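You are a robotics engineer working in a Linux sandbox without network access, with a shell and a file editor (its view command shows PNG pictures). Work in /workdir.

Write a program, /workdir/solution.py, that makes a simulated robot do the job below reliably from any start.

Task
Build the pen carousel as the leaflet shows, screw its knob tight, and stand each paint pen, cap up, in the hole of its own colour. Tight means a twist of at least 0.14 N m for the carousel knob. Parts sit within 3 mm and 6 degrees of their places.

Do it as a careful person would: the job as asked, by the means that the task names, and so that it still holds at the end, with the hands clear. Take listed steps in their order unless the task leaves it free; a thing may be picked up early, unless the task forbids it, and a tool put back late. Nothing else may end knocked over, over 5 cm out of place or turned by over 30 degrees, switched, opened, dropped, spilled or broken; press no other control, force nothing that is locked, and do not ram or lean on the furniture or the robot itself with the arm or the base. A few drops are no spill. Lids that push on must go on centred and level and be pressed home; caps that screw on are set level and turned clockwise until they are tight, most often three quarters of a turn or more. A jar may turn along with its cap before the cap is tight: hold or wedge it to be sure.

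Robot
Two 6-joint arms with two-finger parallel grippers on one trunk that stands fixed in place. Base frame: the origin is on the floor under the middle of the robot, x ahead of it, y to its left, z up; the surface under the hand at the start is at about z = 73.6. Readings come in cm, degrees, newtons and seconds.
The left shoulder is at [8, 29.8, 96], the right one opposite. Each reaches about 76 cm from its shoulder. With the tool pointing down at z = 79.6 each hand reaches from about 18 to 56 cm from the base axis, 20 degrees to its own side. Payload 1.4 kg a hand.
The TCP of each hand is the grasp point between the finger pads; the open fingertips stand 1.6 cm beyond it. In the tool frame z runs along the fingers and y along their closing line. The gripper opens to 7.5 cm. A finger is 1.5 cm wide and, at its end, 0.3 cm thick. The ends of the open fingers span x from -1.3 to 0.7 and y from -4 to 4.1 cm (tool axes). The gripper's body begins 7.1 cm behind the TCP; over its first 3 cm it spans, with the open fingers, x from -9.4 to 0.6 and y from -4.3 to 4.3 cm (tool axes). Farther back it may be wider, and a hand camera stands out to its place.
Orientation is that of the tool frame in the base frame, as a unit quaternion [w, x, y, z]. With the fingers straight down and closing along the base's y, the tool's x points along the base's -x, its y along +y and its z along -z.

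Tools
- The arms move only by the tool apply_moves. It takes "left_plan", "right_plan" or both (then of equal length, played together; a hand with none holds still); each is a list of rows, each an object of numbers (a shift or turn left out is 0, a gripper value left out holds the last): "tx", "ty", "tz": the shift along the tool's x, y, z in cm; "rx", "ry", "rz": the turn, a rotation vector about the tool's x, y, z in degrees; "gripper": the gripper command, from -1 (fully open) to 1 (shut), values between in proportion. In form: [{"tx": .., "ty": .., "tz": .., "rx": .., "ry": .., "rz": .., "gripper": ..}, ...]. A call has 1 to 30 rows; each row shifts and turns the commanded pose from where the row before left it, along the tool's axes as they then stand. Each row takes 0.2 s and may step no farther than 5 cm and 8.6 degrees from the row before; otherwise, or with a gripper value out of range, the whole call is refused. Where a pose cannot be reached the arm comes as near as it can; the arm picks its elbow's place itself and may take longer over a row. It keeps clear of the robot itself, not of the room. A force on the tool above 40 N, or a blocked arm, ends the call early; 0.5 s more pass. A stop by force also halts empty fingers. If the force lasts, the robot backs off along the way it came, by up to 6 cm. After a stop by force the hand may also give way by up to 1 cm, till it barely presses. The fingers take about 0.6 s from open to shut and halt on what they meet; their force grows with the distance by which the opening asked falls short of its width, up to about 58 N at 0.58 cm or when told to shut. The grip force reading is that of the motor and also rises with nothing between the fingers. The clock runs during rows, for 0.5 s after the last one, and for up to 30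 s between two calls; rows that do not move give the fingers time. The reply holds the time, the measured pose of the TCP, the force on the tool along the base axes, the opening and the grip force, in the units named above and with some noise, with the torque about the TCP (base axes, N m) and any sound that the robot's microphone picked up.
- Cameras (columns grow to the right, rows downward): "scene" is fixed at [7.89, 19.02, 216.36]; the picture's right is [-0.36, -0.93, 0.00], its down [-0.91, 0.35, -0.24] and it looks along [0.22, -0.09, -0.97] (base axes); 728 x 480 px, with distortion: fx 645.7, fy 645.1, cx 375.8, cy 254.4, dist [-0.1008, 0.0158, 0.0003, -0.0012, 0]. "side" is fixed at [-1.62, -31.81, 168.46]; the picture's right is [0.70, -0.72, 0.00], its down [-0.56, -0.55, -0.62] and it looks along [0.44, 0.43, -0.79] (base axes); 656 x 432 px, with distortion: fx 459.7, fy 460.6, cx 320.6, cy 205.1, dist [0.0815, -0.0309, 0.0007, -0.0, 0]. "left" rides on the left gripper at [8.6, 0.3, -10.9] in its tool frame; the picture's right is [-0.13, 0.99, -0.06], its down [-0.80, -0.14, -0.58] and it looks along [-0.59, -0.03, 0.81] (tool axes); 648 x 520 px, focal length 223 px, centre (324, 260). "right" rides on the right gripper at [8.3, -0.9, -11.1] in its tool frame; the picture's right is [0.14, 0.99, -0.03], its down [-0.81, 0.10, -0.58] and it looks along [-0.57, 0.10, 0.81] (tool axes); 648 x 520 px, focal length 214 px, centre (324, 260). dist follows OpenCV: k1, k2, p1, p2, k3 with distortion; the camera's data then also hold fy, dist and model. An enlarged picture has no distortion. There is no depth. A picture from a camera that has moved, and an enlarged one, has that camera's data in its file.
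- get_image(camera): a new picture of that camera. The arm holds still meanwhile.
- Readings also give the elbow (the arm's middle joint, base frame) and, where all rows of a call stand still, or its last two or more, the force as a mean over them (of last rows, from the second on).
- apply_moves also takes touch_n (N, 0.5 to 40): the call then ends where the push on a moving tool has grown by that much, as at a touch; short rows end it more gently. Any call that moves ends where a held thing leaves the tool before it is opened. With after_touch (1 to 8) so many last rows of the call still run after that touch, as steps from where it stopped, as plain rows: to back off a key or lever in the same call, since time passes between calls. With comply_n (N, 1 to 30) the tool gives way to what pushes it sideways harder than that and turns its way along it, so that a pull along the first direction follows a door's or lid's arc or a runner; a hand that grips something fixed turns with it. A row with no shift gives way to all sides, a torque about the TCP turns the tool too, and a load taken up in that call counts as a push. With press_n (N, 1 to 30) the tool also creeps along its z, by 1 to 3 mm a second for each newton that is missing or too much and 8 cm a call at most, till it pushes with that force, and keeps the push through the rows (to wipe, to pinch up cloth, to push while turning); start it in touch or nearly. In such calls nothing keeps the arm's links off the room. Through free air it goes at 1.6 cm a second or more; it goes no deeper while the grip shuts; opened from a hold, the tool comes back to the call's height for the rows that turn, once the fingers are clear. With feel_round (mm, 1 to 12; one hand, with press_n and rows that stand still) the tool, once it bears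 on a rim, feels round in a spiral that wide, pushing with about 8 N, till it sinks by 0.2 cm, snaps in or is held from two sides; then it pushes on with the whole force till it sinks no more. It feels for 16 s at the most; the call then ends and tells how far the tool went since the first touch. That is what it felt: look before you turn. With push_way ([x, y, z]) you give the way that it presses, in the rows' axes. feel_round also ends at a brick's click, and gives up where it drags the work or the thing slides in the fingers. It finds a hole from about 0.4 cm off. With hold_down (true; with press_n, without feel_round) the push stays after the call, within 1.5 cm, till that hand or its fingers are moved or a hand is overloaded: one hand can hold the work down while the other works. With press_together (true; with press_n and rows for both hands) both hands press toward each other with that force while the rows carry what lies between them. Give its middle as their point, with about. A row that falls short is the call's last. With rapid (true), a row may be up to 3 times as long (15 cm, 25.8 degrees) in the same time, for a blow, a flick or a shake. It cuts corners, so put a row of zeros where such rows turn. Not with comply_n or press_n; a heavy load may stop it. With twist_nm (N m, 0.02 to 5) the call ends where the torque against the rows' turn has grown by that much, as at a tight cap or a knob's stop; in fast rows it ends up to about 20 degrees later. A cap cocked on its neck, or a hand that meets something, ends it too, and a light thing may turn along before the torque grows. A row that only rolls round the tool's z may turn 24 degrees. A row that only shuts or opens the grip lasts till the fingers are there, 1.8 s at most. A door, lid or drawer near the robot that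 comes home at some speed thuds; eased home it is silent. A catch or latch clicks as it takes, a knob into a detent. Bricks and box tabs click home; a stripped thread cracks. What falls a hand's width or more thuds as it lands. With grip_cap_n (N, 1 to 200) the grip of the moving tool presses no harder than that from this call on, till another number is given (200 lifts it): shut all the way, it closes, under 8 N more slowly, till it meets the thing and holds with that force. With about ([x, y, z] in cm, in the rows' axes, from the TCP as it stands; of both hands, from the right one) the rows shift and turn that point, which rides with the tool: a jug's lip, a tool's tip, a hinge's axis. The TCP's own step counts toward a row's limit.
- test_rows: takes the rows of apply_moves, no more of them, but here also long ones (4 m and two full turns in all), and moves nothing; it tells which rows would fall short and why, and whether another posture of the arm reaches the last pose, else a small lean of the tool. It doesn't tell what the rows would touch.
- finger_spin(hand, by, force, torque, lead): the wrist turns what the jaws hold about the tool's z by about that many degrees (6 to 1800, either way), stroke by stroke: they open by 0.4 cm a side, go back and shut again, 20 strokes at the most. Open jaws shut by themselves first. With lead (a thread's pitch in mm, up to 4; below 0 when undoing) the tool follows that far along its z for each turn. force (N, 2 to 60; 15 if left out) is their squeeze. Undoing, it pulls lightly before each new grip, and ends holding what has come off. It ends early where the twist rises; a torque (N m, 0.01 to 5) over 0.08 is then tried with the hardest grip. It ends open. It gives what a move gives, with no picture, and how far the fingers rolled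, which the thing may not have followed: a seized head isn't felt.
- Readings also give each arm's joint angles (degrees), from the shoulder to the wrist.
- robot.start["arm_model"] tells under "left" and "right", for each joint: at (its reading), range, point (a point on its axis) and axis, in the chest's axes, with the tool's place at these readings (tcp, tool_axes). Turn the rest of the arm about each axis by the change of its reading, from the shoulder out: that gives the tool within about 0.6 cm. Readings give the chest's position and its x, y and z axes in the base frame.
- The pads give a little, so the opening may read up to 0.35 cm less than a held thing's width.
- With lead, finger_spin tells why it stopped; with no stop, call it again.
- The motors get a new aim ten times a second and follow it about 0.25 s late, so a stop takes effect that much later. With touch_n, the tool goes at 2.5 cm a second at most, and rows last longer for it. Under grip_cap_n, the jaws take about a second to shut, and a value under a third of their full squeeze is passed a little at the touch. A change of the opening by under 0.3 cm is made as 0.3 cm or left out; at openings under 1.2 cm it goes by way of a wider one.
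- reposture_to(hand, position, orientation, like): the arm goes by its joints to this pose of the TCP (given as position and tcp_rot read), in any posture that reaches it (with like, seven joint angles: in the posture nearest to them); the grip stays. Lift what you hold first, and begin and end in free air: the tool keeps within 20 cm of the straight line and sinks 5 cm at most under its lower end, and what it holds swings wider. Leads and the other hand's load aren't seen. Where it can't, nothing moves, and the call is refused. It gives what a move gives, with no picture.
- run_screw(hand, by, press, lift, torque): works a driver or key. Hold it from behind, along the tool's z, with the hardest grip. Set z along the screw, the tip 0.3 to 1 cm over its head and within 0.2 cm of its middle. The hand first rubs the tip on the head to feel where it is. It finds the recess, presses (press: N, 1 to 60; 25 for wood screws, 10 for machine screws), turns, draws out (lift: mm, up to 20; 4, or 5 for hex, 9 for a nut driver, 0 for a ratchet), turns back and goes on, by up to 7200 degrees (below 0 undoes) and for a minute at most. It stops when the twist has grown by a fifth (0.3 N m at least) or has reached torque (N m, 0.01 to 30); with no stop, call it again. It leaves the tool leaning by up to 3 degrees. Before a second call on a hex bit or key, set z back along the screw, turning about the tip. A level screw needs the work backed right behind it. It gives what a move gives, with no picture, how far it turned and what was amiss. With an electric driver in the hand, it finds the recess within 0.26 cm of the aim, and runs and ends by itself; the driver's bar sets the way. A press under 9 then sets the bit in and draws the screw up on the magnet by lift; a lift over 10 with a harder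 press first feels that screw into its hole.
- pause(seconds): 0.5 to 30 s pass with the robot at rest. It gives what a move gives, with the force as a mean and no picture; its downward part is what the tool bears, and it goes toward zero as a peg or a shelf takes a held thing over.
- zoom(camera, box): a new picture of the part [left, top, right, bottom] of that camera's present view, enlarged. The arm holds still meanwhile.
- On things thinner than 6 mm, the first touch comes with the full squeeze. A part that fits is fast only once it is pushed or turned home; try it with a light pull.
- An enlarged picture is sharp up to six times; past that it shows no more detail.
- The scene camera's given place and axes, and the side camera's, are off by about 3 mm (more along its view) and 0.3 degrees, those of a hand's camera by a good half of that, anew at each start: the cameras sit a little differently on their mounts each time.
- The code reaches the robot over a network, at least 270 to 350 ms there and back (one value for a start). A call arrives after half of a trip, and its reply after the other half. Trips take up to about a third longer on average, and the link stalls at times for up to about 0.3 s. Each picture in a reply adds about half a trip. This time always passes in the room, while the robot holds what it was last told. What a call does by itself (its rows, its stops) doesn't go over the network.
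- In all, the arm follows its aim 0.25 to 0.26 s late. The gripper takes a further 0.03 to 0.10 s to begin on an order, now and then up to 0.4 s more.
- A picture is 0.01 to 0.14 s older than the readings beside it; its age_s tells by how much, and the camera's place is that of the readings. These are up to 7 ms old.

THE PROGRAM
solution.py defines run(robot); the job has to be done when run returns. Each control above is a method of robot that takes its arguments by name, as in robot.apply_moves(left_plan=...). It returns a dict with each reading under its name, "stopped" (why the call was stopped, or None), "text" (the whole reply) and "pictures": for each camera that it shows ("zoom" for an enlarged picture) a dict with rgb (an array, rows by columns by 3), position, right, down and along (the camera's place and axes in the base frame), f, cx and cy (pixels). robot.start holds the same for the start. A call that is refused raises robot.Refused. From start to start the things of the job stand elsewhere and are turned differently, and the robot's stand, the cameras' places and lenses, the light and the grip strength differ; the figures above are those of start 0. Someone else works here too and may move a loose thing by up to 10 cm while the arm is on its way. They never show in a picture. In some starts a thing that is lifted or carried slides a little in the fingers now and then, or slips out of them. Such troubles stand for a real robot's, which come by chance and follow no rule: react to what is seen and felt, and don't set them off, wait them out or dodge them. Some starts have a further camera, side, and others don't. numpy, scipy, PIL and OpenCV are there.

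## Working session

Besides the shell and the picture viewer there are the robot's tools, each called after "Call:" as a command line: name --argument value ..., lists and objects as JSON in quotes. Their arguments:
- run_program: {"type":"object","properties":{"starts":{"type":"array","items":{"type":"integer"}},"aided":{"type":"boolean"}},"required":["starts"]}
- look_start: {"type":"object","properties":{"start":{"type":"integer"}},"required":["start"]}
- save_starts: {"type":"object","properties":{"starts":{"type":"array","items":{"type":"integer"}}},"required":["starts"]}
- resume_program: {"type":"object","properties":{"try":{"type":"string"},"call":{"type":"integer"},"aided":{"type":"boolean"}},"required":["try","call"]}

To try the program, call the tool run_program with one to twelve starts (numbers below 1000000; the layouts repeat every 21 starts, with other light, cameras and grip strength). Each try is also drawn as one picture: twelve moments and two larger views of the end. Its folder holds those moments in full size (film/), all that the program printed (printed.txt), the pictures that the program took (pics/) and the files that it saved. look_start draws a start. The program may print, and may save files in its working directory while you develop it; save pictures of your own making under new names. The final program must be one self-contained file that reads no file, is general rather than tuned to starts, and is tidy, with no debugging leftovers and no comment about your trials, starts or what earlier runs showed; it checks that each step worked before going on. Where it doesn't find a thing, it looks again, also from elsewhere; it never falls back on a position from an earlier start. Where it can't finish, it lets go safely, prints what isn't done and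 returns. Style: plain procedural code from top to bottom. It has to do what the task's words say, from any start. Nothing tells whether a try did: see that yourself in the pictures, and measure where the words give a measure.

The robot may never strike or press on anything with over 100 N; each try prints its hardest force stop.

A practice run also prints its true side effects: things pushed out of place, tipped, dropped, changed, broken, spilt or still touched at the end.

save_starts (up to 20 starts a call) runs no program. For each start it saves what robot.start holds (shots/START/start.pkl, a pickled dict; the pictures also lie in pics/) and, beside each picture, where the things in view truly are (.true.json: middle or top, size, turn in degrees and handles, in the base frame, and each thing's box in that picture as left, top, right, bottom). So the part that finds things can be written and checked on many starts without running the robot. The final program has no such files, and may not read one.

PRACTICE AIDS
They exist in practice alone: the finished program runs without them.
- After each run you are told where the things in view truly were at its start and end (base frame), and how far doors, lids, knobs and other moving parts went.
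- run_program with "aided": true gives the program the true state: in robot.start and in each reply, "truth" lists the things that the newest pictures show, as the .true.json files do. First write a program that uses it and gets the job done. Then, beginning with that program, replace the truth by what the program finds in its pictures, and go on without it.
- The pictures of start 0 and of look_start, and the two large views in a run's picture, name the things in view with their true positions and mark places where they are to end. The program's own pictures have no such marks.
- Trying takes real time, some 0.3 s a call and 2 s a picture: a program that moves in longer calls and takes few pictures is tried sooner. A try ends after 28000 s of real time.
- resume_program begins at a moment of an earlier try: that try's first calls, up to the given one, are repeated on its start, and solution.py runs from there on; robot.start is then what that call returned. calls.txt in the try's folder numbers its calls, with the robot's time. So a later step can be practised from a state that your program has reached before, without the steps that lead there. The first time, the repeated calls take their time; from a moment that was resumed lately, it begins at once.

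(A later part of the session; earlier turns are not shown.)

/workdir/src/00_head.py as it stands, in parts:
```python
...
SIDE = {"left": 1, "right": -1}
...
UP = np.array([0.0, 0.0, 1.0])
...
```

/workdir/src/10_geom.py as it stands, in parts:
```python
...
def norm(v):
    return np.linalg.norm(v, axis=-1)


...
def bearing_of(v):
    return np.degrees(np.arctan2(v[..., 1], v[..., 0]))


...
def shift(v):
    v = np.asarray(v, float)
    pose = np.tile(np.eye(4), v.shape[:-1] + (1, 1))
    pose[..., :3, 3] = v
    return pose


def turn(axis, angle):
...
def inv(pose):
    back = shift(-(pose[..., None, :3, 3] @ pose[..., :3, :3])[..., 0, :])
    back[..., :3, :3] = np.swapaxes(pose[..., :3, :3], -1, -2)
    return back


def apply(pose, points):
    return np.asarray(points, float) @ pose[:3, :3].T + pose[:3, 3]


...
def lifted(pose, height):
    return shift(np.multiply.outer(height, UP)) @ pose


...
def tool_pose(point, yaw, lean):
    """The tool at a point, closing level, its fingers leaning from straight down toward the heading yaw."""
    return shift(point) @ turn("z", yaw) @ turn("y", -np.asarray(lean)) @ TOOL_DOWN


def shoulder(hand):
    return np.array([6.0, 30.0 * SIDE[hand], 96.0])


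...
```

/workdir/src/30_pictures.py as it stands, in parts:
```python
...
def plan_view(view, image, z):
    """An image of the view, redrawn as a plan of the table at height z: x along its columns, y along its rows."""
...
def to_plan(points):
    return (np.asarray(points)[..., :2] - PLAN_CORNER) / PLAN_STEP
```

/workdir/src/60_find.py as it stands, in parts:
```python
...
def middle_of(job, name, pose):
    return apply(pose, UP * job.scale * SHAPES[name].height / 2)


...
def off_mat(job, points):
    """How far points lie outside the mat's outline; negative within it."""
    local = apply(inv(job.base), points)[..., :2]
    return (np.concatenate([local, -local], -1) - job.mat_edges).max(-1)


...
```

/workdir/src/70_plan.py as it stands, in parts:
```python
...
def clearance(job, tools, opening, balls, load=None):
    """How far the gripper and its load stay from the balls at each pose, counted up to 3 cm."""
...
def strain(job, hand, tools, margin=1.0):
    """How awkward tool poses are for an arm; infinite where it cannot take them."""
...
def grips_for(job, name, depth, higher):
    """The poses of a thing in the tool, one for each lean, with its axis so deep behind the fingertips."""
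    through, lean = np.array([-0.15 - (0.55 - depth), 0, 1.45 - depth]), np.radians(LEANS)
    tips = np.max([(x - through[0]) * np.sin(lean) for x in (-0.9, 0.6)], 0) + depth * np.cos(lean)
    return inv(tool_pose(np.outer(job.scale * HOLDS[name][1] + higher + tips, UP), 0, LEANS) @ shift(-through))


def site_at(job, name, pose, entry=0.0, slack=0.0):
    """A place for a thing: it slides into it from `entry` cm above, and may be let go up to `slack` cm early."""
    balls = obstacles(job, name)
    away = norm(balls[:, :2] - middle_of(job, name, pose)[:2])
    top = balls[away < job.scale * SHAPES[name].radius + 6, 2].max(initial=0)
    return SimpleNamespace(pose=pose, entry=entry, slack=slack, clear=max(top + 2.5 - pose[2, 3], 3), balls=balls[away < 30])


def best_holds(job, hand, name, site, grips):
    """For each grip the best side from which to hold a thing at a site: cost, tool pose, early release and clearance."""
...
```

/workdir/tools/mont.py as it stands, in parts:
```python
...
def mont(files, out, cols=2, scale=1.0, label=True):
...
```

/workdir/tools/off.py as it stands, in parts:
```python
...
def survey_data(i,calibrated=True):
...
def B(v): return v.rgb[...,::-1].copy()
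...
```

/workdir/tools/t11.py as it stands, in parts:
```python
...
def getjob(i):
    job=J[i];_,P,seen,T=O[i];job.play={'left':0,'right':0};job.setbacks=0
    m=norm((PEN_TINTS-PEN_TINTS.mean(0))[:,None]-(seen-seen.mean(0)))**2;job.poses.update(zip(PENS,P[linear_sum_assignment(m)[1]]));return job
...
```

```bash
cd /workdir/tools && (timeout 550 python3 t11.py 5 1 2 3 4 5 6 7 8 9 > a.txt 2>&1 & timeout 550 python3 t11.py 5 10 11 12 13 14 15 16 17 18 19 > b.txt 2>&1; wait; cat a.txt b.txt | cut -c1-900)
```

```text
1 27.0 l50 l50 l70 r35 r35 r40 r35 r35 r50 l50 r55 l45 r40 r45 l35 l45 l45 r55 r50 r40 
     
2 19.7 r50 l50 l20 l35 l25 l5 l20 l5 l50 l50 l50 l50 l50 l45 l50 l40 l40 l35 l45 l45 
     
3 18.3 r50 r50 r50 l35 l30 l-25 l35 l35 l50 l50 l65 r65 l45 l45 l55 l50 l65 l50 l40 l45 
     nib dis l-25 c5.6 rm3.0/2.2 e0.0 J5 3/25
4 17.3 r50 l50 l35 l35 l35 l40 l30 l35 l50 l75 l45 r65 r60 l50 r55 l45 l55 l50 l45 l55 
     orange  l75 c5.4 rm0.8/0.7 e0.0 J5 -44/-60
5 26.7 r50 l50 r45 r35 r35 r35 l35 l35 r50 r45 l50 l45 l40 l45 r50 r45 r50 l55 l50 r50 
     
6 33.6 r50 l50 r35 l35 l35 r30 r35 r50 l45 l50 l50 l75 r40 r45 l40 r50 l40 r50 r60 
     short spacer NOPLAN
7 23.4 r50 l50 r40 l35 l30 r45 l40 r50 r65 r65 r55 r50 l50 l50 l55 l55 l50 l45 l45 l50 
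     
8 23.7 l50 r50 l40 l35 l35 l35 l35 l40 r45 l45 l40 l45 l50 r50 r50 r55 l50 l45 r45 r50 
     
9 26.9 r50 l50 l45 r35 l35 l35 l30 l35 r50 l50 l40 l45 l50 r55 r50 l50 r50 l50 r50 l55 
     
10 28.8 l50 r50 l40 l35 l35 r35 l35 l35 l50 r50 l65 l50 l45 l40 r60 l45 l50 l50 r50 r50 
     
11 27.1 r50 r50 l35 r35 l35 r35 r35 l50 r50 r50 l50 r50 l45 l50 l45 r50 r50 l50 r45 
     short spacer NOPLAN
12 21.7 l50 l50 r40 r35 r35 l35 r40 l45 r50 l45 r50 r45 l50 r50 l45 l65 l45 l40 r55 
     knob NOPLAN
13 24.1 r50 r50 r40 l35 l35 r35 l35 l35 l50 l60 l45 r55 r55 r50 l45 l50 l65 l45 l65 l45 
     
14 29.0 l50 r50 l45 r35 r35 l35 l45 l35 r50 r40 r45 l40 r50 l45 l50 r50 l50 l50 r50 l45 
     
15 31.4 r50 l50 l45 r35 l35 l35 l35 r40 l45 l50 l50 l55 r50 r55 l35 r60 r55 r50 l45 r45 
     
16 17.7 l35 l50 l25 l35 l5 l25 l45 l40 l45 l45 l50 l45 l50 l55 l50 l40 l35 l35 l40 l45 
     brass c l45 c5.5 rm1.0/0.3 e0.0 J5 -39/0
17 27.0 l50 l50 r35 r35 l35 r35 l30 r35 l50 r50 r50 r50 l50 l45 l50 r50 r45 l55 l50 r50 
     
18 15.1 l50 r50 l40 l35 r35 l35 r45 l40 r45 l45 l50 r50 r60 r70 r45 r50 r45 r55 l50 l55 
     brass c r45 c5.8 rm0.8/0.3 e0.0 J5 17/-2
19 8.1 l40 l50 l40 l35 l35 r40 r40 l35 r45 r45 l45 l45 l40 l45 l35 l50 r55 r50 r50 r55 
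     
```

```bash
cd /workdir/tools && cat > t12.py <<'EOF'
from t11 import *
ims=[]
for i,n in ((6,'short spacer'),(11,'short spacer'),(12,'knob'),(1,'short spacer')):
    job=getjob(i+21);_,V,T=survey_data(i+21);P=job.poses[n];c=middle_of(job,n,P)
    print(i,n,c,'axis',P[:3,2],'off mat',off_mat(job,c),'z',apply(inv(job.base),c),[(h,norm((c-shoulder(h))[:2]).round(1),bearing_of(c-shoulder(h)).round()) for h in SIDE])
    for h in SIDE:
        g=grips_for(job,n,.55,0);H=best_holds(job,h,n,site_at(job,n,P),g);print(h,[(l,round(x.cost,1)) for l,x in zip(LEANS,H) if x.cost<99])
    pl=np.max([plan_view(v,B(v),c[2]) for v in V if v.tag=='tile'],0);u=to_plan(c).astype(int)
    pl=cv2.copyMakeBorder(pl,200,200,200,200,0)[u[1]:u[1]+400,u[0]:u[0]+400].transpose(1,0,2)[::-1,::-1].copy();cv2.circle(pl,(200,200),22,(0,0,255));ims.append(pl)
mont(ims,'../v/a.png',4,1)
EOF
python3 t12.py
```

```text
6 short spacer [ 67.75 -23.05  74.47] axis [1.   0.03 0.01] off mat 2.1249169966132833 z [ 15.62 -27.31  -0.34] [('left', np.float64(81.4), np.float64(-41.0)), ('right', np.float64(62.1), np.float64(6.0))]
left []
right []
11 short spacer [ 65.28 -32.85  75.36] axis [0.01 0.01 1.  ] off mat -1.420252025970532 z [ 12.48 -32.56   0.88] [('left', np.float64(86.4), np.float64(-47.0)), ('right', np.float64(59.3), np.float64(-3.0))]
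left []
right []
12 knob [26.89 -8.14 75.57] axis [-1.    0.03 -0.05] off mat 2.175924489684224 z [-21.08 -13.63   0.16] [('left', np.float64(43.5), np.float64(-61.0)), ('right', np.float64(30.2), np.float64(46.0))]
left []
right []
1 short spacer [25.33  9.91 74.51] axis [0.95 0.32 0.02] off mat 2.4222192697028575 z [-21.52  13.41  -0.19] [('left', np.float64(27.9), np.float64(-46.0)), ('right', np.float64(44.3), np.float64(64.0))]
left [(np.float64(60.0), np.float64(1.2)), (np.float64(65.0), np.float64(0.8)), (np.float64(70.0), np.float64(0.4)), (np.float64(75.0), np.float64(0.4)), (np.float64(80.0), np.float64(0.4))]
right [(np.float64(75.0), np.float64(1.0)), (np.float64(80.0), np.float64(0.3))]
```

View /workdir/v/a.png

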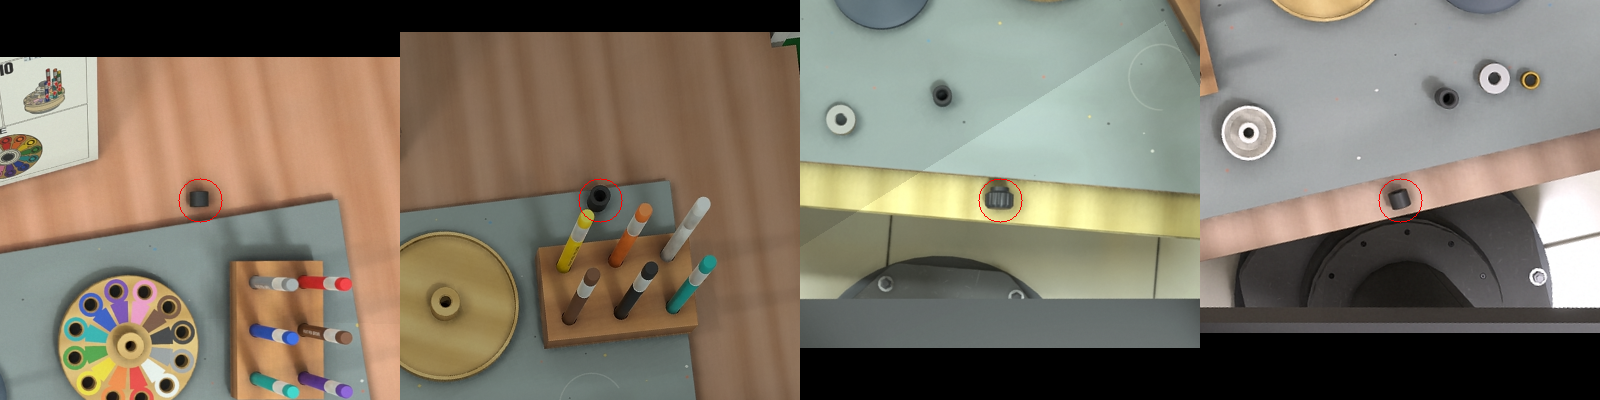

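```bash
cd /workdir/tools && cat > t13.py <<'EOF'
from t11 import *
import itertools
job=getjob(32);n='short spacer';P=job.poses[n];c=middle_of(job,n,P)
near=[p for p in PENS if norm(job.poses[p][:2,3]-c[:2])<20];print([(p,(job.poses[p][:2,3]-c[:2]).round(1)) for p in near])
Y,L,R=[a.ravel() for a in np.meshgrid(np.arange(-180,180,5.),np.arange(-40,55,2.5),np.arange(-30,31,2.5))]
T=tool_pose(c+.3*UP,Y,L)@turn('x',R)@shift([.15,0,-.9]);ok=np.isfinite(strain(job,'right',T)+strain(job,'right',lifted(T,7)));T,Y,L,R=T[ok],Y[ok],L[ok],R[ok]
full=dict(job.poses)
for k in (0,1,2):
  for rem in itertools.combinations(near,k):
    job.poses={a:b for a,b in full.items() if a not in rem};s=site_at(job,n,P);cl=clearance(job,T,2.9,s.balls);o=[]
    for m in (0,10,20,30):
        q=np.where(abs(R)<=m,cl,-9);i=q.argmax();o.append((round(float(q[i]),1),int(Y[i]),int(L[i]),int(R[i])))
    if k==0 or o[-1][0]>0.2: print(rem,o)
EOF
python3 t13.py
```

```text
[('orange pen', array([-6.9, -1.1])), ('yellow pen', array([-7.5,  4.1])), ('teal pen', array([-11.4,  -6.9])), ('brown pen', array([-12.7,   3.4])), ('black pen', array([-12.1,  -1.7])), ('white pen', array([-6.3, -6.2]))]
() [(-0.5, -60, 47, 0), (-0.3, -70, 50, -5), (-0.3, -70, 50, -5), (-0.2, -10, 37, 30)]
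('yellow pen',) [(0.7, -50, 37, 0), (0.9, -40, 40, 7), (1.0, -25, 40, 17), (1.0, -25, 40, 17)]
('orange pen', 'yellow pen') [(0.8, -35, 32, 0), (1.0, -30, 37, 10), (1.0, -30, 37, 10), (1.0, -30, 37, 10)]
('orange pen', 'black pen') [(0.5, 15, 30, 0), (0.5, 15, 30, 0), (0.5, 15, 30, 0), (0.5, 15, 30, 0)]
('orange pen', 'white pen') [(0.2, 55, 47, 0), (0.5, 65, 35, 10), (0.5, 65, 35, 10), (0.5, 65, 35, 10)]
('yellow pen', 'teal pen') [(0.7, -50, 37, 0), (0.9, -40, 40, 7), (1.0, -25, 40, 17), (1.0, -25, 40, 17)]
('yellow pen', 'brown pen') [(0.7, -50, 37, 0), (0.9, -40, 40, 7), (1.0, -25, 40, 17), (1.0, -25, 40, 17)]
('yellow pen', 'black pen') [(0.7, -50, 37, 0), (0.9, -40, 40, 7), (1.0, -25, 40, 17), (1.0, -25, 40, 17)]
('yellow pen', 'white pen') [(0.7, -50, 37, 0), (0.9, -40, 40, 7), (1.0, -25, 40, 17), (1.0, -25, 40, 17)]
```

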